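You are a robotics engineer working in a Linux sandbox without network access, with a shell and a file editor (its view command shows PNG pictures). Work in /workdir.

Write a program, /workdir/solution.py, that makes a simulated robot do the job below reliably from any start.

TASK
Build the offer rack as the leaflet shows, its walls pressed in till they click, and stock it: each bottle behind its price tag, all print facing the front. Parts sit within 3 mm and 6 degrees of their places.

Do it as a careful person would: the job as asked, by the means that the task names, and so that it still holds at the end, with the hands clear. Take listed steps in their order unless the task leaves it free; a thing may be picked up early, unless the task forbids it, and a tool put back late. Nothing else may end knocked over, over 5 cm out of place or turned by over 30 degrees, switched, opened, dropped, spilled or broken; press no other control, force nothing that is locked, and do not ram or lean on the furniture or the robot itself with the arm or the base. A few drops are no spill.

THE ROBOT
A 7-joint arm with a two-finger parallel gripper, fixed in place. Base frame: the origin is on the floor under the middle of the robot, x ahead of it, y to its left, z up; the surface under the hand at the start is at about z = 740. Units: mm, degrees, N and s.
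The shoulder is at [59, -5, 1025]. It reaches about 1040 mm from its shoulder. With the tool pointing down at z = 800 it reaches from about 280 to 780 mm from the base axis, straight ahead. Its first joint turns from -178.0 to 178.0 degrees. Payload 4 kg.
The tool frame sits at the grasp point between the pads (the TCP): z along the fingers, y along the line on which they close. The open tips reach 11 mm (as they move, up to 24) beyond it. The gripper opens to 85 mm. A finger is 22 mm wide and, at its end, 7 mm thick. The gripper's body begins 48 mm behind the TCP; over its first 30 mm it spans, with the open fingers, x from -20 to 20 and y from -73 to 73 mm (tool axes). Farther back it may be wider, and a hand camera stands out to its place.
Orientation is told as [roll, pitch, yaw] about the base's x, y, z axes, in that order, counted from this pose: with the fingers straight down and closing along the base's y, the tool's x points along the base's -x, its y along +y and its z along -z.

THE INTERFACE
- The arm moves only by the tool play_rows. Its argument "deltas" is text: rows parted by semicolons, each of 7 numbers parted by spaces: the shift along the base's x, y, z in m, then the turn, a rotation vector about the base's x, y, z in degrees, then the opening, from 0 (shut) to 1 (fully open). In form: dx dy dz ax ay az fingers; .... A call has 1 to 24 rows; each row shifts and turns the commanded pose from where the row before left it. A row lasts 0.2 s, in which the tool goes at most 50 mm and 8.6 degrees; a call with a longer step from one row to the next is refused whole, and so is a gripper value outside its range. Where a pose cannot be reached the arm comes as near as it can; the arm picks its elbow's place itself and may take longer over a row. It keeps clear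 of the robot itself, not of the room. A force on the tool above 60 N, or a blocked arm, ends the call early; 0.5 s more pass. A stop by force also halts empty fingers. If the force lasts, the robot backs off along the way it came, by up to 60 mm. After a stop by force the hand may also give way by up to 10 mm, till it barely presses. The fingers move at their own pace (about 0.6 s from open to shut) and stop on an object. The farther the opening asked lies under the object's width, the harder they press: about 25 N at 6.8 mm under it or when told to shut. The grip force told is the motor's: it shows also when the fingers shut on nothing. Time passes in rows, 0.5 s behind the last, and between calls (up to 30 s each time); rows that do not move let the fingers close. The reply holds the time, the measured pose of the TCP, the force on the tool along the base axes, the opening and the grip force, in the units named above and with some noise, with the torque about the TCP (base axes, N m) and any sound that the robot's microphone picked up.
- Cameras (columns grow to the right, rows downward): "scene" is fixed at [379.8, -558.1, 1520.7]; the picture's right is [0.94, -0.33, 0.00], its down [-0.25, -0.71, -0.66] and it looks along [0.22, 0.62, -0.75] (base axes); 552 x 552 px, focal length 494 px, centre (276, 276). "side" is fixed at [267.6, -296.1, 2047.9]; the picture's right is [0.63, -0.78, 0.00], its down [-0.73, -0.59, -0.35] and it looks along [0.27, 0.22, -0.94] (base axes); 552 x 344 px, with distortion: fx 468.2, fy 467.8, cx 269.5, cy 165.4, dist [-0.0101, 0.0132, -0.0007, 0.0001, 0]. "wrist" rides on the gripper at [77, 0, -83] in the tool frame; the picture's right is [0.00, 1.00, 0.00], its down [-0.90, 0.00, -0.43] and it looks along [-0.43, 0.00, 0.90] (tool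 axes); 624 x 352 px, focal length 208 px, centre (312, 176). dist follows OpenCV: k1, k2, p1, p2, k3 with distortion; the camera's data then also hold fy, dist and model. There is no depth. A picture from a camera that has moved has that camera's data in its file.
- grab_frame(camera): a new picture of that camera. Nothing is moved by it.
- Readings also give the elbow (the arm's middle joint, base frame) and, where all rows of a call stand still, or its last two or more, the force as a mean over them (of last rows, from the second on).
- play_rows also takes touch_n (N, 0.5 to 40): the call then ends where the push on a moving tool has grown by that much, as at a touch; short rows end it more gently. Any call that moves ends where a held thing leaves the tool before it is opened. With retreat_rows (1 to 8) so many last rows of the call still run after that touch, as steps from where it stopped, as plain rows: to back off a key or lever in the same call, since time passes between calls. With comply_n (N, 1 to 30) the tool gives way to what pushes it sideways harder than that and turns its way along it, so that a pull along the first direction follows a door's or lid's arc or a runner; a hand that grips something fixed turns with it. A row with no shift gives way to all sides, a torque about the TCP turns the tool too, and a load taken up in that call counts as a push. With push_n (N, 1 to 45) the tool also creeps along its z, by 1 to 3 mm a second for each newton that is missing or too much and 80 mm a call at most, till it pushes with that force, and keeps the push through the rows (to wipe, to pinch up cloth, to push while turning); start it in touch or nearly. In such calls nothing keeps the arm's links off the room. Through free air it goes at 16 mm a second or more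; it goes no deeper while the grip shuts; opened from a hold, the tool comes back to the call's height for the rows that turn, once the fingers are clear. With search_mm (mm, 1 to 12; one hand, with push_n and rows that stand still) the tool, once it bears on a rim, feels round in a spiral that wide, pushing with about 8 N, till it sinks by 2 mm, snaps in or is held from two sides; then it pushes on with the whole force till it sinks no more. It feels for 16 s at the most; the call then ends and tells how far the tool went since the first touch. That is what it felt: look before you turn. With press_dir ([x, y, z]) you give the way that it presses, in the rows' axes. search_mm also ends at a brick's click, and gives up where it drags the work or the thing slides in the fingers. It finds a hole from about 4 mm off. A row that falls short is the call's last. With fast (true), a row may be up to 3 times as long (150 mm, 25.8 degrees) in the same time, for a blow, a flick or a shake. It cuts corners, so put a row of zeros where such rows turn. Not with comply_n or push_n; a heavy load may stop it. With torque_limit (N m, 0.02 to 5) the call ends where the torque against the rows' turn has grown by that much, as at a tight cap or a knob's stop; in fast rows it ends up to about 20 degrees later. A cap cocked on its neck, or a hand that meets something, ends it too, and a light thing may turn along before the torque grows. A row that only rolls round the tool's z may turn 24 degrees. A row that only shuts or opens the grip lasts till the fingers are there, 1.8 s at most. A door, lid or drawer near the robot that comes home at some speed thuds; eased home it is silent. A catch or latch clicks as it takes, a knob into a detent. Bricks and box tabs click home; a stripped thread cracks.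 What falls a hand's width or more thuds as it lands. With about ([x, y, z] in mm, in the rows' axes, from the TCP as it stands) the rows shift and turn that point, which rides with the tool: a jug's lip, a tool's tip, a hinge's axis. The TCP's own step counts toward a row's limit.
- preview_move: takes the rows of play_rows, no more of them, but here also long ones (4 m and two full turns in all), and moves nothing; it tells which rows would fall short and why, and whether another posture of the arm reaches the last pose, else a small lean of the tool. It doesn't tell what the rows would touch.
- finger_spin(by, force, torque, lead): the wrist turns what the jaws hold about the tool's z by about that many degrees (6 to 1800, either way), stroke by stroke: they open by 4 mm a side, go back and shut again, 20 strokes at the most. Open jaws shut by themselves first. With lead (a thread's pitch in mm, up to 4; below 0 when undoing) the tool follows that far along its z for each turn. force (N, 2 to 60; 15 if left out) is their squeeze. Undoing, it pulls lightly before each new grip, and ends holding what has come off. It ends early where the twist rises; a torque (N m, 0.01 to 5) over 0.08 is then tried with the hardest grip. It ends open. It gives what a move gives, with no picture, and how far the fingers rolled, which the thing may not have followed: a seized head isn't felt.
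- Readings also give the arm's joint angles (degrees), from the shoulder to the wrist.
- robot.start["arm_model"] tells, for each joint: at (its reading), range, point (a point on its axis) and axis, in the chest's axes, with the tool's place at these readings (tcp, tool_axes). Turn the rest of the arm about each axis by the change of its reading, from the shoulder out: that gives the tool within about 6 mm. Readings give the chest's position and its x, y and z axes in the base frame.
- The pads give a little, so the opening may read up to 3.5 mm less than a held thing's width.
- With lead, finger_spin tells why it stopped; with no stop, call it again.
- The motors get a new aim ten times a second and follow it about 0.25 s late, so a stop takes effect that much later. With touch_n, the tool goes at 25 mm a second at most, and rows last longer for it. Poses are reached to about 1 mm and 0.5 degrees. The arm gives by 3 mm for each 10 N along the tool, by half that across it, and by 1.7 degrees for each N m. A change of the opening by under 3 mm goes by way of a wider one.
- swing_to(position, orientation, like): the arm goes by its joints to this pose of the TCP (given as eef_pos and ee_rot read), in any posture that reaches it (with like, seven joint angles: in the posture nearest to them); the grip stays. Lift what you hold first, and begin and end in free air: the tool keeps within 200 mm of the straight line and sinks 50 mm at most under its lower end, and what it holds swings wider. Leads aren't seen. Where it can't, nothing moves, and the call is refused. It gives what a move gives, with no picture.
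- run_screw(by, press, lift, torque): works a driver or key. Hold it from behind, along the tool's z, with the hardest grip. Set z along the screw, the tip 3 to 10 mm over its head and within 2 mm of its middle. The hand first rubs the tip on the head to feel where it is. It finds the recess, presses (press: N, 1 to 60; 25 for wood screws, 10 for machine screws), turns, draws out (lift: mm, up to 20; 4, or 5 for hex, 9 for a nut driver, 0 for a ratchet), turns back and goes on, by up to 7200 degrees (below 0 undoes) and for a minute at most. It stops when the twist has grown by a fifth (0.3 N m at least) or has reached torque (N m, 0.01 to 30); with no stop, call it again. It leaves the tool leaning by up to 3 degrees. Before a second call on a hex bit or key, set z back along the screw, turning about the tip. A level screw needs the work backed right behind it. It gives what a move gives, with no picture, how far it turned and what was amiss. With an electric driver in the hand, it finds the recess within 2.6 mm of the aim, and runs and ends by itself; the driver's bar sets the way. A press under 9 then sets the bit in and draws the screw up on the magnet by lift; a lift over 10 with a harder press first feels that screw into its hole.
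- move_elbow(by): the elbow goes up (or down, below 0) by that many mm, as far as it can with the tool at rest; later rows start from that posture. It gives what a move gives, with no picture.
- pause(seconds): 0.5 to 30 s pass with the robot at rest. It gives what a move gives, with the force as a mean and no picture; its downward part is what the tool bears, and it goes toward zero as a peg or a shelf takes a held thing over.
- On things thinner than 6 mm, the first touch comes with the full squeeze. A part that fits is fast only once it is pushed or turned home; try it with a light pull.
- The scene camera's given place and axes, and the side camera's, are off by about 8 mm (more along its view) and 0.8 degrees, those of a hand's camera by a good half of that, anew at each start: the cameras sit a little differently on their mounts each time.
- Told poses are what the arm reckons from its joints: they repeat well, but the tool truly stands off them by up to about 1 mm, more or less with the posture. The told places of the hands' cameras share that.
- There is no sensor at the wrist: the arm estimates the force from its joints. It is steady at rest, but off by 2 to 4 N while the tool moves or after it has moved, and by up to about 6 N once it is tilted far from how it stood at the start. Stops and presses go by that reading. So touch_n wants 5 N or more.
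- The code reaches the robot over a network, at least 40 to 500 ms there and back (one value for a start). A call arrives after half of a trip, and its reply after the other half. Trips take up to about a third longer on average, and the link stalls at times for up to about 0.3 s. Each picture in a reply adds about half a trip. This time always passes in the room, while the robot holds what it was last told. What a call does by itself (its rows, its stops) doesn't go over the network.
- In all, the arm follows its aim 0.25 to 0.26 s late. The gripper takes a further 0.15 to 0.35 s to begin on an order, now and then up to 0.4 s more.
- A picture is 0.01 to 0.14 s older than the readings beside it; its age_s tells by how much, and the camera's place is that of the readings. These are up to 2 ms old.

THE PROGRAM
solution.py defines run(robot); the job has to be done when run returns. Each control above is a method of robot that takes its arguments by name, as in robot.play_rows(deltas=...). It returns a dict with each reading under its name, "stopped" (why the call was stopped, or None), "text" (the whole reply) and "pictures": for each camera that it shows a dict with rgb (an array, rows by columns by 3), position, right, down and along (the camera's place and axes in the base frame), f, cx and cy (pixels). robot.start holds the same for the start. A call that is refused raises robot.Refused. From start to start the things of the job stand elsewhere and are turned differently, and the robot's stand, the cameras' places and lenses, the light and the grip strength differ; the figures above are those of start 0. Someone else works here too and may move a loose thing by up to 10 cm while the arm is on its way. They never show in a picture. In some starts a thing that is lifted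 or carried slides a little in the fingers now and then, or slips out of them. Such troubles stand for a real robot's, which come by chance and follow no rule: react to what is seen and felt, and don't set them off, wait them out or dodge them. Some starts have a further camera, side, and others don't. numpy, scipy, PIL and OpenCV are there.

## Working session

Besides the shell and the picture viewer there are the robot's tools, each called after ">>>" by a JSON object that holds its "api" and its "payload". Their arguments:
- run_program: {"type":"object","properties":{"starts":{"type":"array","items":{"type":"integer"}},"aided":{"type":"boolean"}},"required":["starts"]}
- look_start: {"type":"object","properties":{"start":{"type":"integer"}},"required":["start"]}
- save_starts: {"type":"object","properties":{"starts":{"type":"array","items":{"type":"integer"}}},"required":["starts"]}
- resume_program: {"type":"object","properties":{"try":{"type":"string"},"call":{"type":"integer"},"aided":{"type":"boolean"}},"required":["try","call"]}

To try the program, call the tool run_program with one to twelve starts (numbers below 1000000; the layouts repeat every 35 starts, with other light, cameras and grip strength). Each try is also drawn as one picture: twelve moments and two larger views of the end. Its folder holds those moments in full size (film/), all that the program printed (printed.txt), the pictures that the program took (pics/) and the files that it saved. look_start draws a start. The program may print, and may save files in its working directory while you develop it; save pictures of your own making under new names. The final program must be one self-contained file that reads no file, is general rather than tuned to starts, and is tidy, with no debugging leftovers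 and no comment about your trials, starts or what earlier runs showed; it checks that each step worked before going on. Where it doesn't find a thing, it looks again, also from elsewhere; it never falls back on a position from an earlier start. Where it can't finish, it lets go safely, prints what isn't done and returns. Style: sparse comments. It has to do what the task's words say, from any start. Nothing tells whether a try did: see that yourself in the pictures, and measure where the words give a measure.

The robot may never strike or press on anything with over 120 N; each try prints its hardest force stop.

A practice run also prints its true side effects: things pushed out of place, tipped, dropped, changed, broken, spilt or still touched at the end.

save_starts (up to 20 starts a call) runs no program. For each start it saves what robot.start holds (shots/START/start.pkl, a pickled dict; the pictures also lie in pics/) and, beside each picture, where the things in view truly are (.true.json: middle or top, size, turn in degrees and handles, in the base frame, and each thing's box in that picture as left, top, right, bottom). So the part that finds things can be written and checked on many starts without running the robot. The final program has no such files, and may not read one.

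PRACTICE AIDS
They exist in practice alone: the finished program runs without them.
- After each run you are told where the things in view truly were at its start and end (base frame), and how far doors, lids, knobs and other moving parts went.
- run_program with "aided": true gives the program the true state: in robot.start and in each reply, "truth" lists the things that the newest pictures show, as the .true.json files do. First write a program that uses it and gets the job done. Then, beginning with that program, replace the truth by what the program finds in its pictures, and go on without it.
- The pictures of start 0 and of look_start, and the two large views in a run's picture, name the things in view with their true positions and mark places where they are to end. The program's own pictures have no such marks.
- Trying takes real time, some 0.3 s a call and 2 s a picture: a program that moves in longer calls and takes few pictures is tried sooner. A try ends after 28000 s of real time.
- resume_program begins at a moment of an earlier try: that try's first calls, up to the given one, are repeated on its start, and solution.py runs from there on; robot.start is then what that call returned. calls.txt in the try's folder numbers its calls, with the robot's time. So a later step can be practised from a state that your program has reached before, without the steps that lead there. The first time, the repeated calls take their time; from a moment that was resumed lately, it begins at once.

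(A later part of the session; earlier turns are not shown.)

View /tmp/a.png

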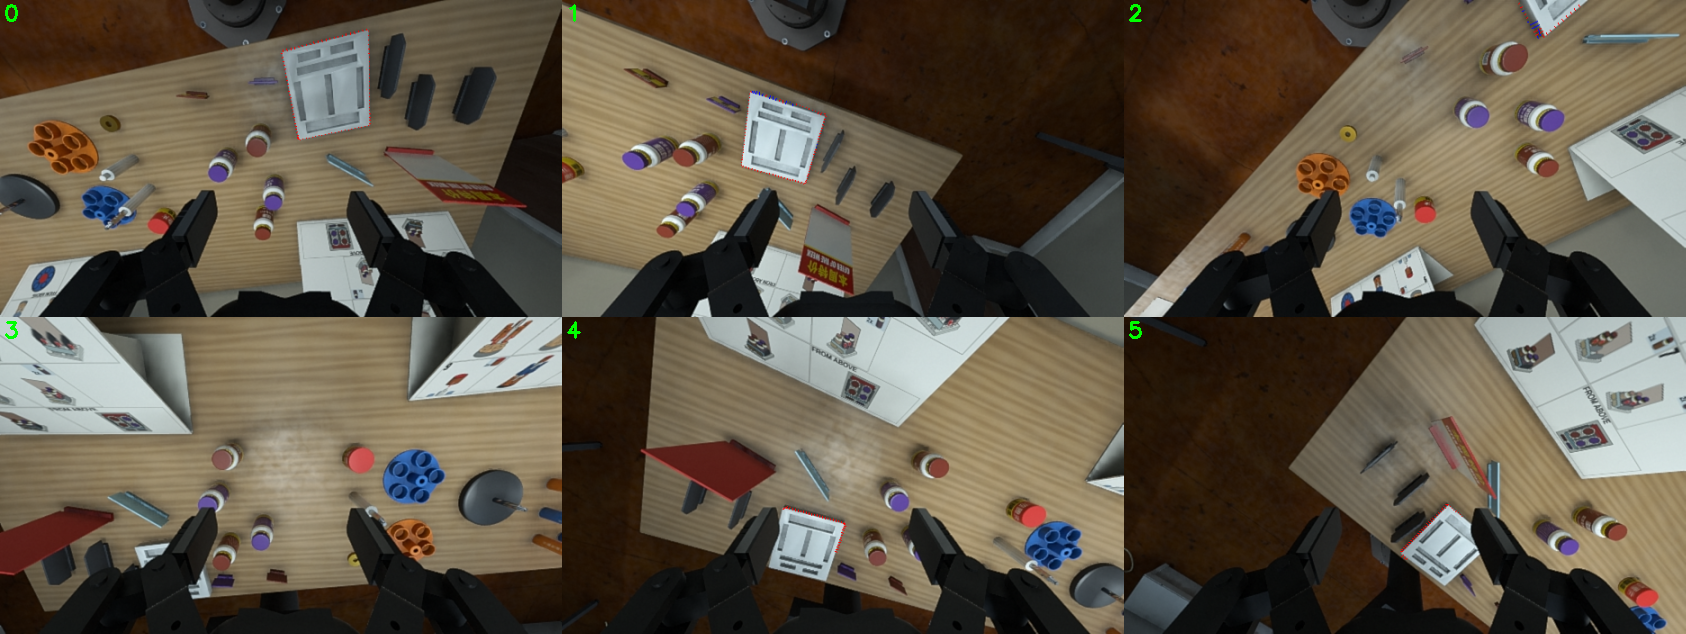

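```bash
cd /workdir && wc -l src/*.py dev/*.py && cat src/a_geometry.py src/b_shapes.py
```

```text
   132 src/a_geometry.py
   220 src/b_shapes.py
    99 src/c_kin.py
   132 src/d1_view.py
   225 src/d2_fit.py
   273 src/d3_world.py
   298 src/e_plan.py
   138 src/f_arm.py
   276 src/g_job.py
    30 dev/exp_base.py
    87 dev/exp_rake.py
    97 dev/exp_right.py
    66 dev/fake.py
    17 dev/grip.py
    40 dev/leaf.py
    48 dev/measure.py
    26 dev/measure2.py
     4 dev/p1.py
    22 dev/p2.py
    16 dev/slips.py
    29 dev/study.py
    76 dev/true_world.py
    47 dev/v0.py
    37 dev/v1.py
     8 dev/v2.py
    26 dev/v3.py
    13 dev/v4.py
    29 dev/v5.py
     7 dev/v6.py
    23 dev/v7.py
    22 dev/v8.py
     8 dev/v9.py
    40 dev/vb.py
  2611 total
"""Build and stock the offer rack, guided by the wrist camera. Units: mm, degrees, N."""
from dataclasses import dataclass, replace
from functools import cached_property, lru_cache
from heapq import heappop, heappush
from itertools import count, islice, product

import cv2
import numpy as np
from scipy.ndimage import gaussian_filter1d, map_coordinates
from scipy.optimize import least_squares
from scipy.spatial import ConvexHull, cKDTree
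from scipy.spatial.transform import Rotation

TABLE = 740.0
UP = np.array([0.0, 0.0, 1.0])
TOOL_DOWN = np.diag([-1.0, 1.0, -1.0])


def wrap(angle, period=360):
    return (angle + period / 2) % period - period / 2


def rot(axis, angle):
    c, s = np.cos(np.radians(angle)), np.sin(np.radians(angle))
    i, j = (axis + 1) % 3, (axis + 2) % 3
    m = np.zeros(np.shape(angle) + (3, 3))
    m[..., axis, axis] = 1
    m[..., i, i] = m[..., j, j] = c
    m[..., j, i], m[..., i, j] = s, -s
    return m


def unit(v):
    return v / (np.linalg.norm(v, axis=-1, keepdims=True) + 1e-9)


def bearing(v):
    return float(np.degrees(np.arctan2(v[1], v[0])))


@dataclass(frozen=True, eq=False)
class Pose:
    p: np.ndarray
    R: np.ndarray

    def __matmul__(self, other):
        return Pose(self.p + self.R @ other.p, self.R @ other.R)

    def inverse(self):
        return Pose(-self.R.T @ self.p, self.R.T)

    def apply(self, points):
        return points @ self.R.T + self.p

    def local(self, points):
        return (points - self.p) @ self.R

    def shifted(self, by):
        return Pose(self.p + by, self.R)

    def raised(self, by):
        return self.shifted(by * UP)

    def step_to(self, other):
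        turn = Rotation.from_matrix(other.R @ self.R.T).as_rotvec(degrees=True)
        return np.r_[other.p - self.p, turn]

    def stepped(self, step):
        return Pose(self.p + step[:3], Rotation.from_rotvec(step[3:], degrees=True).as_matrix() @ self.R)

    @property
    def yaw(self):
        return bearing(self.R[:, 0])

    @property
    def lean(self):
        return float(np.degrees(np.arccos(min(1.0, abs(self.R[2, 2])))))


def flat(x, y, yaw, z=TABLE):
    return Pose(np.array([x, y, z], float), rot(2, yaw))



HERE = flat(0, 0, 0, 0)


def dot(a, b):
    return (a * b).sum(-1)


def sheet(corner, u, v, step):
    """Points that cover the parallelogram spanned by u and v."""
    a, b = (np.linspace(0, 1, int(np.linalg.norm(w) / step) + 2) for w in (u, v))
    return (np.add(corner, a[:, None, None] * u) + b[:, None] * v).reshape(-1, 3)


def ring(radius, z, sides=32):
    return radius * rot(2, np.arange(sides) * 360 / sides)[:, :, 0] + z * UP


class Solid:
    """The convex hull of some corners."""

    def __init__(self, corners):
        self.hull = ConvexHull(np.array(list(corners), float))
        self.corners = self.hull.points
        self.planes = np.unique(self.hull.equations.round(4) + 0.0, axis=0).astype(np.float32)

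    def hit(self, eye, rays):
        """How far along each ray the solid begins (inf: it is missed)."""
        slope = self.planes[:, :3] @ rays.T.astype(np.float32) + np.float32(1e-9)
        reach = -(self.planes @ np.r_[eye, 1]).astype(np.float32)[:, None] / slope
        enter, leave = np.where(slope < 0, reach, -np.inf).max(0), np.where(slope > 0, reach, np.inf).min(0)
        return np.where((enter < leave) & (enter > 0), enter, np.inf)

    def distance(self, points):
        """About how far outside the points lie; negative within."""
        return (points @ self.planes[:, :3].T + self.planes[:, 3]).max(-1)

    def creases(self):
        """The ends of each edge and the normals of its two faces."""
        hull = self.hull
        for k, others in enumerate(hull.neighbors):
            for j, other in enumerate(others):
                normals = hull.equations[[k, other], :3]
                if other > k and normals[0] @ normals[1] < 0.9999:
                    yield *self.corners[np.delete(hull.simplices[k], j)], *normals


def box(low, high):
    return Solid(product(*zip(low, high)))


# ---------------------------------------------------------------- the parts
# A part's frame stands under its middle, with x along its length and the print facing -y.

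WOOD, FLOOR, WHITE, RED, BLUE, DARK, PURPLE, YELLOW, OTHER = range(9)
FOOT = 10.0
PLINTH_TOP = 22.0


class Shape:
    period, edge_step, creases_show, clicks = 360, 4.0, False, False

    def paint(self, points):
        return np.full(len(points), self.colour)

    def rests(self):
        """The ways in which it can stand or lie on a level surface."""
        return HERE,

    def lines(self):
        for solid in self.solids:
            yield from solid.creases()

    def distance(self, points):
        return np.min([solid.distance(points) for solid in self.solids], 0)

    @cached_property
    def corners(self):
        return np.vstack([solid.corners for solid in self.solids])

    @cached_property
    def patches(self):
        """Points spread over the surface, in no order, with their outward areas and their paint."""
        facets = np.vstack([solid.corners[solid.hull.simplices] for solid in self.solids])
        normals = np.vstack([solid.hull.equations[:, :3] for solid in self.solids])
        areas = np.linalg.norm(np.cross(facets[:, 1] - facets[:, 0], facets[:, 2] - facets[:, 0]), axis=1) / 2
        k = np.arange(1, 521)
        facet = np.searchsorted(np.cumsum(areas), k * 0.819173 % 1 * areas.sum())
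        a, b = np.sqrt(k * 0.671044 % 1), k * 0.549700 % 1
        points = np.einsum("ij,jik->jk", np.array([1 - a, a * b, a * (1 - b)]), facets[facet])
        outside = self.distance(points + 0.3 * normals[facet]) > 0
        return points[outside], normals[facet[outside]] * areas.sum() / len(k), self.paint(points[outside])

    @cached_property
    def edges(self):
        """Points along the edges, each with the edge's direction and the normals on its two sides."""
        found = []
        for start, end, a, b in self.lines():
            steps = max(1, round(np.linalg.norm(end - start) / self.edge_step))
            found += [(start + (k + 0.5) / steps * (end - start), unit(end - start), a, b) for k in range(steps)]
        return np.array(found).transpose(1, 0, 2)


class Plate(Shape):
    """A wall or a price tag: a thin plate on a wider foot."""

    def __init__(self, name, colour, length, height, thick, foot, bite, chamfer=0, panel=None):
        self.name, self.colour, self.panel = name, colour, panel
        self.length, self.height, self.thick, self.foot = length, height, thick, foot
        self.bite, self.chamfer = bite, chamfer
        self.period = 360 if panel else 180
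        self.clicks = length > 100
        self.radius = length / 2
        self.edge_step = min(length / 20, 4.0)
        self.width = thick
        self.open_gap, self.lift = 22, 58 if chamfer else 42
        self.release_gap = 14 if self.clicks else 8
        outline = (self.radius, FOOT), (self.radius, height - chamfer), (self.radius - chamfer, height)
        self.solids = (Solid((sx * x, sy * thick / 2, z) for (x, z), sx, sy in product(outline, (-1, 1), (-1, 1))),
                       box((-foot[0] / 2, -foot[1] / 2, 0), (foot[0] / 2, foot[1] / 2, FOOT)))
        face = sheet((-length / 2, 0, FOOT), (length, 0, 0), (0, 0, height - FOOT), 6)
        face = face[length / 2 - abs(face[:, 0]) + height - face[:, 2] >= chamfer - 1]
        top = sheet((-foot[0] / 2, -foot[1] / 2, FOOT), (foot[0], 0, 0), (0, foot[1], 0), 8)
        side = np.array([0, thick / 2, 0])
        self.skin = np.vstack([face + side, face - side, top, top * (1, 1, 0)])

    def paint(self, points):
        colour, top = self.panel or (self.colour, 0)
        x, y, z = points.T
        printed = (y < 0.1 - self.thick / 2) & (z > FOOT + 1) & (z < top) & (abs(x) < self.radius - 1)
        return np.where(printed, colour, self.colour)

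    def rests(self):
        tilt = 90 + np.degrees(np.arctan2((self.foot[1] - self.thick) / 2, self.height - FOOT))
        lying = Pose(np.array([0, self.height / 2, self.foot[1] / 2 + 1]), rot(0, tilt))
        return (HERE, lying, lying @ HALF_TURN)[:3 if self.panel else 2]

    def holds(self):
        """Tool poses in the part's frame, each with a measure of how poor a hold it is."""
        offsets = (0, -12, 12, -25, 25, -38, 38) if self.clicks else (0, -10, 10)
        for flip, tilt, x in product((0, 180), range(-64, 65, 8), offsets):
            if abs(x) > self.foot[0] / 2 - 9:
                continue
            R = rot(1, tilt) @ rot(2, flip) @ TOOL_DOWN
            tip = np.array([x + 9 * R[0, 2], 0, self.height - self.bite + 11 * abs(R[2, 0])])
            tool = Pose(tip - tip_reach(self.thick) * R[:, 2], R)
            if hand_clearance(tool, self.open_gap, self.skin, first=3) > 6:
                yield tool, (tilt / 26) ** 2 + (x / 22) ** 2


class Bottle(Shape):
    height, radius, cap_foot = 85.0, 24.5, 67.0
    width, open_gap, release_gap, lift = 40, 60, 47, 94
    body = (23.5, 0), (24.5, 3), (24.5, 58), (23, 63), (19, 67)
    cap = (20, 67), (20, 85)
    solids = tuple(Solid(np.vstack([ring(r, z) for r, z in profile])) for profile in (body, cap))
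    skin = np.vstack([ring(24.5, z, 24) for z in range(0, 61, 10)] + [ring(r, z, 24) for r, z in (*cap, (20, 76), (10, 85))])

    def __init__(self, name, colour, title):
        self.name, self.colour = name, colour
        # The label's light print: from and to which angle and height, and how light.
        self.blocks = ((-title, title, 40, 52, 0.9), (-46, 46, 28, 36, 0.6), (-32, 32, 19, 24, 0.5),
                       (-160, -75, 19, 51, 0.2), (71, 119, 19, 51, 0.2), (129, 176, 17, 41, 1.0))

    def rests(self):
        lying = Pose(np.array([0, self.height / 2, self.radius]), rot(0, 90))
        return HERE, lying, Pose(self.height * UP, rot(0, 180))

    def paint(self, points):
        bands = np.array([WHITE, YELLOW, self.colour, WHITE, YELLOW, self.colour])
        return bands[np.searchsorted((5, 15, 55, 67.5, 74), points[:, 2])]

    def holds(self):
        for turn, tilt in product(range(0, 360, 15), (0, 12, -12, 20, -20, 30, -30, 40, -40)):
            R = rot(2, turn) @ rot(1, tilt) @ TOOL_DOWN
            tip = self.cap_foot + 7 * abs(np.sin(np.radians(tilt)))
            behind = tip_reach(self.width) - (78 - tip) / abs(R[2, 2])
            yield Pose(78 * UP - behind * R[:, 2], R), ((tilt + 6) / 26) ** 2


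class Plinth(Shape):
    name, colour, edge_step, creases_show = "plinth", WHITE, 7.0, True
    size, height, radius = (152.0, 172.0), PLINTH_TOP, 115.0
    pockets = ((0, 63.5, 111.2, 23.2), (0, -48, 111.2, 13.2),
               (-59, 7.5, 13.2, 77.4), (0, 7.5, 13.2, 77.4), (59, 7.5, 13.2, 77.4),
               (-29.5, -69.2, 41.2, 13.2), (29.5, -69.2, 41.2, 13.2))
    solids = box((-76, -86, 0), (76, 86, PLINTH_TOP)),
    skin = sheet((-76, -86, PLINTH_TOP), (152, 0, 0), (0, 172, 0), 8)

    def lines(self):
        yield from super().lines()
        for x, y, width, depth in self.pockets:
            rim = np.array([(x + a * width / 2, y + b * depth / 2, PLINTH_TOP) for a, b in ((-1, -1), (1, -1), (1, 1), (-1, 1))])
            for start, end in zip(rim, np.roll(rim, 1, 0)):
                yield start, end, UP, UP


class Leaflet(Shape):
    """The leaning board on its base sheet; its frame stands under the middle of its lower edge."""
    name, colour, edge_step = "leaflet", WHITE, 10.0
    height, radius = 265.0, 250.0
    solids = (Solid((x, y, z) for x in (-210, 210) for y, z in ((0, 2), (4, 0), (152, 265), (156, 263))),
              box((-210, 2, 0), (210, 190, 3)))
    skin = np.vstack([sheet((-210, 0, 0), (420, 0, 0), (0, 152, 265), 10),
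                      sheet((-210, 190, 0), (420, 0, 0), (0, -38, 265), 20)])


class Table(Shape):
    name, colour = "table", WOOD

    def __init__(self, outline):
        self.solids = Solid(np.vstack([outline - 0.5 * UP, outline - 20 * UP])),


PLINTH, LEAFLET = Plinth(), Leaflet()
HEADER = Plate("header board", RED, 128, 188, 3, (110, 22), bite=27, panel=(WHITE, 132))
FENCE = Plate("front fence", BLUE, 128, 44, 4, (110, 12), bite=22)
DIVIDER = Plate("divider", DARK, 105, 56, 4, (76.4, 12), bite=24, chamfer=16)
IRON_TAG = Plate("iron price tag", RED, 54, 36, 3, (40, 12), bite=18, panel=(YELLOW, 26.5))
LUTEIN_TAG = Plate("lutein price tag", PURPLE, 54, 36, 3, (40, 12), bite=18, panel=(YELLOW, 26.5))
IRON, LUTEIN = Bottle("iron bottle", RED, 26), Bottle("lutein bottle", PURPLE, 38)

# The leaflet's steps, each with its place in the plinth's frame.
SEAT = PLINTH_TOP - FOOT
STEPS = (
    (HEADER, flat(0, 63.5, 0, SEAT)),
    (FENCE, flat(0, -48, 0, SEAT)),
    (DIVIDER, flat(0, 7.5, 90, SEAT)),
    (DIVIDER, flat(-59, 7.5, 90, SEAT)),
    (DIVIDER, flat(59, 7.5, 90, SEAT)),
    (IRON_TAG, flat(-29.5, -69.2, 0, SEAT)),
    (LUTEIN_TAG, flat(29.5, -69.2, 0, SEAT)),
    (IRON, flat(-29.5, 34.5, 0, PLINTH_TOP)),
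    (IRON, flat(-29.5, -19.5, 0, PLINTH_TOP)),
    (LUTEIN, flat(29.5, 34.5, 0, PLINTH_TOP)),
    (LUTEIN, flat(29.5, -19.5, 0, PLINTH_TOP)),
)
HALF_TURN = flat(0, 0, 180, 0)

# The shifts and turns, along the base's axes, in which a pose may be unknown.
LEVEL, FREE = np.array([1, 1, 0, 0, 0, 1.0]), np.ones(6)


@dataclass(eq=False)
class Thing:
    shape: Shape
    pose: Pose
    place: Pose = None

    @property
    def skin(self):
        return self.pose.apply(self.shape.skin)

    @property
    def upright(self):
        return self.pose.R[2, 2] > 0.9995

    @property
    def freedom(self):
        return LEVEL if self.upright else FREE

    @property
    def middle(self):
        return self.pose.apply(self.shape.height / 2 * UP)


@lru_cache(maxsize=None)
def holds(shape):
    return sorted(shape.holds(), key=lambda hold: hold[1])
```

```bash
cd /workdir && cat src/d1_view.py src/d2_fit.py
```

```text
# ---------------------------------------------------------------- pictures

# Each paint's shades: share, then mean and spread of log red/green, blue/green and brightness against wood.
PALETTE = (
    (WOOD, 1.0, (0.00, 0.00, 0.00), (0.03, 0.035, 0.12)),
    (WOOD, 0.1, (0.01, -0.01, -0.35), (0.035, 0.045, 0.22)),
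    (FLOOR, 1.0, (0.29, -0.37, -1.20), (0.07, 0.13, 0.28)),
    (WHITE, 0.7, (-0.19, 0.25, 0.42), (0.035, 0.045, 0.22)),
    (WHITE, 0.1, (-0.19, 0.24, -0.13), (0.04, 0.05, 0.31)),
    (WHITE, 0.2, (-0.13, 0.17, -0.03), (0.04, 0.04, 0.23)),
    (RED, 0.5, (0.33, 0.13, -0.36), (0.17, 0.07, 0.24)),
    (RED, 0.3, (0.33, -0.04, -0.92), (0.10, 0.11, 0.24)),
    (RED, 0.3, (0.85, 0.06, -0.85), (0.22, 0.13, 0.32)),
    (BLUE, 0.8, (-0.39, 0.33, -0.01), (0.05, 0.05, 0.28)),
    (BLUE, 0.2, (-0.30, 0.26, -0.18), (0.05, 0.05, 0.28)),
    (DARK, 0.8, (-0.19, 0.28, -0.74), (0.04, 0.05, 0.25)),
    (DARK, 0.3, (-0.10, 0.16, -0.90), (0.04, 0.06, 0.32)),
    (DARK, 0.2, (-0.16, 0.22, -1.60), (0.07, 0.08, 0.35)),
    (PURPLE, 0.5, (0.12, 0.60, -0.79), (0.06, 0.16, 0.24)),
    (PURPLE, 0.3, (-0.02, 0.52, -0.24), (0.06, 0.14, 0.30)),
    (PURPLE, 0.3, (0.10, 0.91, -0.16), (0.06, 0.12, 0.16)),
    (YELLOW, 0.3, (-0.08, -0.47, -0.24), (0.05, 0.23, 0.24)),
    (YELLOW, 0.8, (0.00, -0.95, -0.70), (0.06, 0.33, 0.24)),
)
GLARING_WOOD = (WOOD, 2.0, (-0.05, 0.08, 0.06), (0.04, 0.05, 0.15))


def log_colour(rgb):
    red, green, blue = np.log(cv2.GaussianBlur(rgb.astype(np.float32), (0, 0), 0.7) + 10).transpose(2, 0, 1)
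    return np.dstack([red - green, blue - green, (red + green + blue) / 3])


def wood_colour(colour, usable, tint):
    """The colour that the table's wood has, or would have, at each pixel."""
    small = colour[::8, ::8]
    lit = usable * np.clip((small[..., 2] - 3.7) / 0.5, 0, 1)
    around = wood = usual = np.r_[tint, 4.8]
    for _ in range(4):
        weight = lit * np.exp(-(((small - around)[..., :2] / (0.04, 0.05)) ** 2).sum(2) / 2)
        wood = (np.tensordot(weight, small, 2) + 20 * usual) / (weight.sum() + 20)
        near = cv2.GaussianBlur(np.dstack([small * weight[..., None], weight]), (0, 0), 4)
        around = (near[..., :3] + 0.03 * wood) / (near[..., 3:] + 0.03)
    return cv2.resize(around.astype(np.float32), colour.shape[1::-1])


def paint_odds(colour, glare):
    """How likely each pixel is to show each paint."""
    odds = np.zeros((OTHER + 1, *glare.shape), np.float32)
    odds[OTHER] = 0.3
    channels = np.ascontiguousarray(colour.transpose(2, 0, 1))
    for shade in (*PALETTE, GLARING_WOOD):
        paint, share, mean, spread = shade
        off = sum(((channel - m) / s) ** 2 for channel, m, s in zip(channels, mean, spread))
        density = np.exp(-np.minimum(off, 60) / 2) * np.float32(share / np.prod(spread))
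        odds[paint] += density * glare if shade is GLARING_WOOD else density
    return odds / odds.sum(0)


class View:
    """One picture of the wrist camera."""

    def __init__(self, picture, tool, gap, tint, mount):
        self.rgb, self.tool, self.gap = np.asarray(picture["rgb"])[..., :3], tool, gap
        u, _, vt = np.linalg.svd(np.array([picture["right"], picture["down"], picture["along"]]).T)
        self.told = Pose(np.array(picture["position"], float), u @ vt)
        self.focal, self.centre = picture["f"], np.array([picture["cx"], picture["cy"]]) - 0.5
        self.size = np.array(self.rgb.shape[1::-1])
        grid = np.mgrid[0.5:self.size[1]:2, 0.5:self.size[0]:2][::-1].transpose(1, 2, 0)
        self.rays = np.dstack([(grid - self.centre) / self.focal, np.ones(grid.shape[:2])])
        self.remount(mount)
        colour, rays = log_colour(self.rgb), unit(self.rays @ self.told.R.T)
        glare = np.exp(-(rays[..., :2] ** 2).sum(2) / 0.04)
        usable = (self.open[::2, ::2] * (rays[..., 2] < -0.2) * (1 - glare) ** 2)[::4, ::4]
        if tint is None:
            ground = (self.told.p + rays * (TABLE - self.told.p[2]) / np.minimum(rays[..., 2:], -0.1))[::4, ::4]
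            middle = np.hypot(*(ground[..., :2] - (520, 120)).transpose(2, 0, 1)) < 230
            tint = np.median(colour[::8, ::8][middle & (usable > 0.5)], 0)[:2]
        self.tint = tint
        self.odds = paint_odds(colour - wood_colour(colour, usable, tint), cv2.resize(glare, self.size))
        self.channels = self.rgb.astype(np.float32)

    def remount(self, mount):
        """Take this as the camera's true pose against its told one (None: not yet known)."""
        self.camera = self.told @ (mount or HERE)
        self.layers = {}
        slack = 1.0 if mount else 4.0
        hand = np.zeros(self.rgb.shape[:2], np.uint8)
        for (low, high), side in product(hand_boxes(self.gap)[:4], (1, -1)):
            corners = np.array(list(product(*zip(low - slack, high + slack)))) * (1, side, 1)
            pixels, _ = self.project(self.tool.apply(corners))
            cv2.fillConvexPoly(hand, cv2.convexHull(pixels.round().astype(np.int32)), 1)
        self.open = np.pad(hand[1:-1, 1:-1] == 0, 1)

    def project(self, points, camera=None):
        seen = (camera or self.camera).local(points)
        return seen[..., :2] / np.maximum(seen[..., 2:], 5) * self.focal + self.centre, seen[..., 2]

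    def index(self, pixels, depth):
        """Row and column of each pixel, and whether it is in the picture and clear of the hand."""
        column, row = (np.clip(pixels[..., k] + 0.5, 0, self.size[k] - 1).astype(int) for k in (0, 1))
        return row, column, self.open[row, column] & (depth > 20)

    def sample(self, image, pixels):
        where = pixels.reshape(len(pixels), -1, 2).astype(np.float32)
        values = cv2.remap(image, where, None, cv2.INTER_LINEAR, borderMode=cv2.BORDER_REPLICATE)
        return values.reshape(pixels.shape[:-1] + image.shape[2:])

    def layer(self, shape, pose):
        """The window that a thing covers, with its depth and paint there, at half size."""
        if (shape, pose) not in self.layers:
            pixels, ahead = self.project(pose.apply(shape.corners))
            low, high = (np.clip(corner / 2, 0, self.size // 2).astype(int) for corner in (pixels.min(0), pixels.max(0) + 2))
            window = slice(low[1], high[1] * (ahead.max() > 0)), slice(low[0], high[0])
            eye = pose.inverse() @ self.camera
            rays = self.rays[window].reshape(-1, 3) @ eye.R.T
            depth = np.min([solid.hit(eye.p, rays) for solid in shape.solids], 0)
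            paint = shape.paint(eye.p + np.minimum(depth, 1e4)[:, None] * rays)
            size = self.rays[window].shape[:2]
            self.layers[shape, pose] = window, depth.reshape(size), paint.reshape(size)
        return self.layers[shape, pose]

    def render(self, things):
        """Depth, paint and index of the nearest thing at each pixel, at half size."""
        depth = np.full(self.rays.shape[:2], np.inf, np.float32)
        paint, owner = np.full((2, *depth.shape), -1, np.int8)
        for k, thing in enumerate(things):
            window, own_depth, own_paint = self.layer(thing.shape, thing.pose)
            nearer = own_depth < depth[window]
            depth[window][nearer], paint[window][nearer], owner[window][nearer] = own_depth[nearer], own_paint[nearer], k
        return depth, paint, owner


# ---------------------------------------------------------------- fitting shapes to pictures

SHIFT_AND_TURN = np.array([1, 1, 1, 1.5, 1.5, 1.5])
LABEL_READ = 0.55
RANDOM = np.random.default_rng(0)


class Backdrop:
    """A view together with what the known things already account for in it."""

    def __init__(self, view, known):
        self.view = view
        self.depth, self.paint, _ = view.render(known)

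    @cached_property
    def sight(self):
        """How deep the view is clear at each pixel."""
        return (cv2.resize(self.depth, self.view.size, interpolation=cv2.INTER_NEAREST) * np.where(self.view.open, 1, -1)).ravel() + 3

    @cached_property
    def gain(self):
        """What each pixel says for a new thing of each paint."""
        known = cv2.resize(self.paint, self.view.size, interpolation=cv2.INTER_NEAREST) == np.arange(OTHER + 1)[:, None, None]
        return np.minimum(self.view.odds - 0.35, np.float32(1) - known * np.float32(0.95)).ravel()

    def weigh(self, patches, p, R):
        """For each pose and patch: the area in sight, and the pixel's number."""
        view, (points, areas, _) = self.view, patches
        lens = np.r_[np.c_[view.focal * np.eye(2), view.centre + 0.5], [UP]] @ view.camera.R.T
        to_picture = np.concatenate([lens @ R, ((p - view.camera.p) @ lens.T)[..., None]], 2).astype(np.float32)
        column, row, depth = to_picture.transpose(1, 0, 2) @ np.c_[points, np.ones(len(points))].T.astype(np.float32)
        eye = np.einsum("pi,pij->pj", view.camera.p - p, R)
        eye = np.c_[eye, -np.ones(len(p))] / np.linalg.norm(eye - points.mean(0), axis=1)[:, None]
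        facing = eye.astype(np.float32) @ np.c_[areas, dot(areas, points)].T.astype(np.float32)
        depth = np.maximum(depth, 0.1)
        column, row = (np.clip(a / depth, 0, size - 1).astype(np.int32) for a, size in zip((column, row), view.size.tolist()))
        pixel = row * int(view.size[0]) + column
        return np.maximum(facing, 0) * (self.sight.take(pixel) > depth), pixel

    def score(self, patches, p, R):
        """The area that shows the right paint, less that which shows another."""
        area, pixel = self.weigh(patches, p, R)
        return np.einsum("ps,ps->p", area, self.gain.take(pixel + (patches[2] * len(self.sight)).astype(np.int32)))

    def tally(self, thing):
        """The thing's area in sight, and how much of that shows its paint, and how much bare wood."""
        patches, odds = thing.shape.patches, self.view.odds.reshape(OTHER + 1, -1)
        area, pixel = (a[0] for a in self.weigh(patches, thing.pose.p[None], thing.pose.R[None]))
        return np.array([area.sum(), area @ odds[patches[2], pixel], area @ odds[WOOD, pixel]])


def search(patches, backdrops, poses, freedom, spreads, middle, axes=np.eye(3)):
    """Improve on the best of the poses by ever smaller random steps about their point `middle`."""
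    p, R = poses.p.reshape(-1, 3), poses.R.reshape(-1, 3, 3)
    for k, spread in enumerate((*spreads, 0)):
        share = 70 if len(p) > 400 else 200 if spread else len(patches[0])
        few = [part[:share] for part in patches]
        scores = sum(backdrop.score(few, p, R) for backdrop in backdrops) * len(patches[0]) / len(few[0])
        order = np.argsort(-scores)
        if not spread:
            return scores[order[0]], Pose(p[order[0]], R[order[0]])
        kept = order[:max(3, 16 >> k)]
        pick = np.resize(kept, 200 if freedom.all() else 110)
        steps = RANDOM.normal(size=(len(pick), 6)) * spread * freedom * SHIFT_AND_TURN @ np.kron(np.eye(2), axes.T)
        steps[:len(kept)] = 0
        turned = Rotation.from_rotvec(steps[:, 3:], degrees=True).as_matrix() @ R[pick]
        p, R = p[pick] + steps[:, :3] + (R[pick] - turned) @ middle, turned


class Outline:
    """The edges of a thing that a view can show, with their pixels and outward normals."""

    def __init__(self, backdrop, thing):
        view, shape, pose = backdrop.view, thing.shape, thing.pose
        points, along, a, b = shape.edges
        eye = pose.inverse() @ view.camera
        to_eye = unit(eye.p - points)
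        face_a, face_b = dot(a, to_eye), dot(b, to_eye)
        rim = face_a * face_b < 0
        crease = (np.minimum(face_a, face_b) > 0.12) & (abs(dot(a, b) - 0.85) > 0.149) & shape.creases_show
        pixels, depth = view.project(pose.apply(points))
        tangent = view.project(pose.apply(points + along))[0] - pixels
        normal = unit(tangent)[:, ::-1] * (1, -1)
        outward = view.project(pose.apply(points + unit(a + b)))[0] - pixels
        normal *= np.where(dot(normal, outward) < 0, -1, 1)[:, None]
        keep = (rim | crease) & (abs(dot(along, to_eye)) < 0.96)
        for offset in (-3, 3):
            row, column, clear = view.index(pixels + offset * normal, depth)
            keep &= clear & (backdrop.depth[row // 2, column // 2] > depth - 5)
        paint = shape.paint(points - 0.3 * np.where((face_a > face_b)[:, None], b, a))
        keep &= ~rim | (backdrop.paint[row // 2, column // 2] != paint)
        k = np.flatnonzero(keep)
        rays = np.c_[(pixels[k] + 1.5 * normal[k] * rim[k, None] - view.centre) / view.focal, np.ones(len(k))] @ eye.R.T
        own = np.min([solid.hit(eye.p, rays) for solid in shape.solids], 0)
        k = k[np.where(rim[k], np.isinf(own), own > depth[k] - 2)]
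        self.view, self.points, self.rim, self.paint = view, pose.apply(points[k]), rim[k], paint[k]
        self.pixels, self.depth, self.normal = pixels[k], depth[k], normal[k]
        self.behind = backdrop.paint[row[k] // 2, column[k] // 2]
        self.length = np.minimum(np.linalg.norm(tangent[k], axis=1) * shape.edge_step / 3, 1)

    def leak(self):
        """Just outside the outline: how far each pixel is from what should lie behind the thing."""
        row, column, _ = self.view.index(self.pixels + 3 * self.normal, self.depth)
        odds, k = self.view.odds[:, row, column], np.arange(len(row))
        behind = np.where(self.behind < 0, 1 - odds[self.paint, k], odds[self.behind, k] + odds[WOOD] * (self.behind != WOOD))
        return 1 - behind[self.rim]

    def own_paint(self, offsets):
        where = self.pixels[:, None] + offsets[:, None] * self.normal[:, None]
        row, column, _ = self.view.index(where, self.depth[:, None])
        return self.view.odds[self.paint[:, None], row, column]

    def match(self, reach):
        """How far outward each edge lies in the picture, and how sure that is."""
        offsets = np.arange(-reach - 2, reach + 2.1, 0.5)
        line = self.pixels[:, None] + offsets[:, None] * self.normal[:, None]
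        aside = self.normal[:, None, ::-1] * (1, -1)
        profile = sum(self.view.sample(self.view.channels, line + k * aside) for k in (-1, 0, 1)) / 3
        slope = np.linalg.norm(gaussian_filter1d(profile, 1.3, axis=1, order=1), axis=2)
        strength = slope / (slope + 0.05 * profile.mean((1, 2))[:, None] + 1)
        drop = np.clip(self.own_paint(offsets - 1.5) - self.own_paint(offsets + 2), 0, 1)
        strength *= np.where(self.rim[:, None], 0.15 + 0.85 * drop, 0.8 * (reach < 3.5))
        peak = (slope > np.roll(slope, 1, 1)) & (slope >= np.roll(slope, -1, 1)) & (abs(offsets) <= reach)
        strength *= peak
        k, best = np.arange(len(slope)), np.argmax(strength * np.exp(-(offsets / reach) ** 2 * 0.7), 1).clip(1, len(offsets) - 2)
        before, at, after = (slope[k, best + i] for i in (-1, 0, 1))
        return offsets[best] + np.clip(0.25 * (before - after) / (before - 2 * at + after - 1e-6), -0.3, 0.3), strength[k, best] ** 2 * self.length

    def leverage(self, pivot):
        """Pixels outward for each mm of shift and each degree of turn about the pivot."""
        view = self.view
        inward = -dot(self.normal, self.pixels - view.centre)
        shift = np.c_[self.normal * view.focal, inward] / self.depth[:, None] @ view.camera.R.T
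        return np.c_[shift, np.radians(np.cross(self.points - pivot, shift))]


def solve(jacobian, offsets, weights, spread, scale, so_far=0):
    """A robust least-squares step; the whole way from the start is weighed by its spread."""
    jacobian, drawn = jacobian * spread, so_far / np.where(spread > 0, spread, 1)
    step = np.zeros(len(spread))
    for width in (2 * scale, scale, scale):
        trust = weights / (1 + ((offsets - jacobian @ step) / width) ** 2) / max(scale, 0.7) ** 2
        normal = jacobian.T @ (jacobian * trust[:, None]) + np.eye(len(spread))
        step = np.linalg.solve(normal, jacobian.T @ (trust * offsets) - drawn)
    return step * spread


def about(pivot, step):
    """The motion of a step that turns about the pivot."""
    return Pose(pivot, np.eye(3)).stepped(step) @ Pose(-pivot, np.eye(3))


def refine(views, group, others, spread, reaches=(4, 2.5, 2), axes=np.eye(3), pivot=None):
    """Move the things of a group as one till their edges meet those in the views."""
    pivot = group[0].middle if pivot is None else pivot
    frame, so_far = np.kron(np.eye(2), axes), np.zeros(6)
    for reach in reaches:
        outlines = [Outline(Backdrop(view, [other for other in (*others, *group) if other is not thing]), thing)
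                    for view, thing in product(views, group)]
        outlines = [outline for outline in outlines if len(outline.points)]
        if not outlines:
            break
        offsets, weights = np.hstack([outline.match(reach) for outline in outlines])
        jacobian = np.vstack([outline.leverage(pivot) for outline in outlines]) @ frame
        step = solve(jacobian, offsets, weights, spread, reach / 4, so_far)
        so_far += step
        for thing in group:
            thing.pose = about(pivot, frame @ step) @ thing.pose
    return so_far


def quality(backdrops, thing):
    """Near 1 where the thing's paint fills its outline and ends there, in more than one view."""
    area, right, _ = sum(backdrop.tally(thing) for backdrop in backdrops)
    leak = np.concatenate([Outline(backdrop, thing).leak() for backdrop in backdrops])
    return right / (area + 0.03 * np.linalg.norm(thing.shape.patches[1], axis=1).sum()) - 0.8 * (leak.sum() + 2) / (len(leak) + 4)


def pocket_contrast(backdrops, plinth):
    """How closely the plinth's darker patches agree with its pockets."""
    top = sheet((-71, -81, PLINTH_TOP), (142, 0, 0), (0, 162, 0), 2.5)
    pocket = np.any([(abs(top[:, :2] - (x, y)) < (w / 2, d / 2)).all(1) for x, y, w, d in PLINTH.pockets], 0)
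    total = 0
    for backdrop in backdrops:
        view = backdrop.view
        pixels, depth = view.project(plinth.pose.apply(top))
        row, column, clear = view.index(pixels, depth)
        clear &= view.odds[[WHITE, DARK]][:, row, column].sum(0) > 0.5
        if min(clear[pocket].mean(), clear[~pocket].mean()) > 0.3:
            total -= clear.mean() * np.corrcoef(view.channels[row, column, 1][clear], pocket[clear])[0, 1]
    return total


def read_label(backdrops, bottle):
    """Turn the bottle's pose to agree with its label; returns how well the print fitted."""
    angles, heights = np.arange(-179, 180, 2.0), np.arange(17.5, 54, 1.5)[:, None]
    outward = rot(2, angles - 90)[:, :, 0]
    points = bottle.pose.apply(Bottle.radius * outward + heights[..., None] * UP)
    model = sum(light * np.clip((b - a) / 4 + 0.5 - abs(angles - (a + b) / 2) / 2, 0, 1) * (low <= heights) * (heights <= high)
                for a, b, low, high, light in bottle.shape.blocks)
    model = gaussian_filter1d(model, 1.2, axis=1, mode="wrap")
    turned = np.array([np.roll(model, k, 1).ravel() for k in range(-90, 90)])
    agree, model_spread, seen_spread = np.zeros(180), np.full(180, 0.5), 0.05
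    for backdrop in backdrops:
        view = backdrop.view
        pixels, depth = view.project(points)
        row, column, clear = view.index(pixels, depth)
        nearest = cv2.erode(backdrop.depth, np.ones((3, 3)))[row // 2, column // 2]
        facing = dot(outward @ bottle.pose.R.T, unit(view.camera.p - points))
        weight = (clear * (nearest > depth - 3) * np.maximum(facing - 0.15, 0) * np.minimum(200 / depth, 1.3) ** 2).ravel()
        if weight.sum() > 10:
            red, green, blue = view.sample(view.channels, pixels).reshape(-1, 3).T + 5
            pale = np.minimum(green / np.maximum(red, blue), 1)
            pale -= pale @ weight / weight.sum()
            agree += turned @ (weight * pale)
            model_spread += turned ** 2 @ weight - (turned @ weight) ** 2 / weight.sum()
            seen_spread += pale ** 2 @ weight
    fit = agree / np.sqrt(model_spread * seen_spread)
    k = fit.argmax()
    before, at, after = fit.take([k - 1, k, k + 1], mode="wrap")
    if at > LABEL_READ:
        bottle.pose = bottle.pose @ flat(0, 0, 2 * (k - 90) + (before - after) / (before - 2 * at + after), 0)
    return at
```

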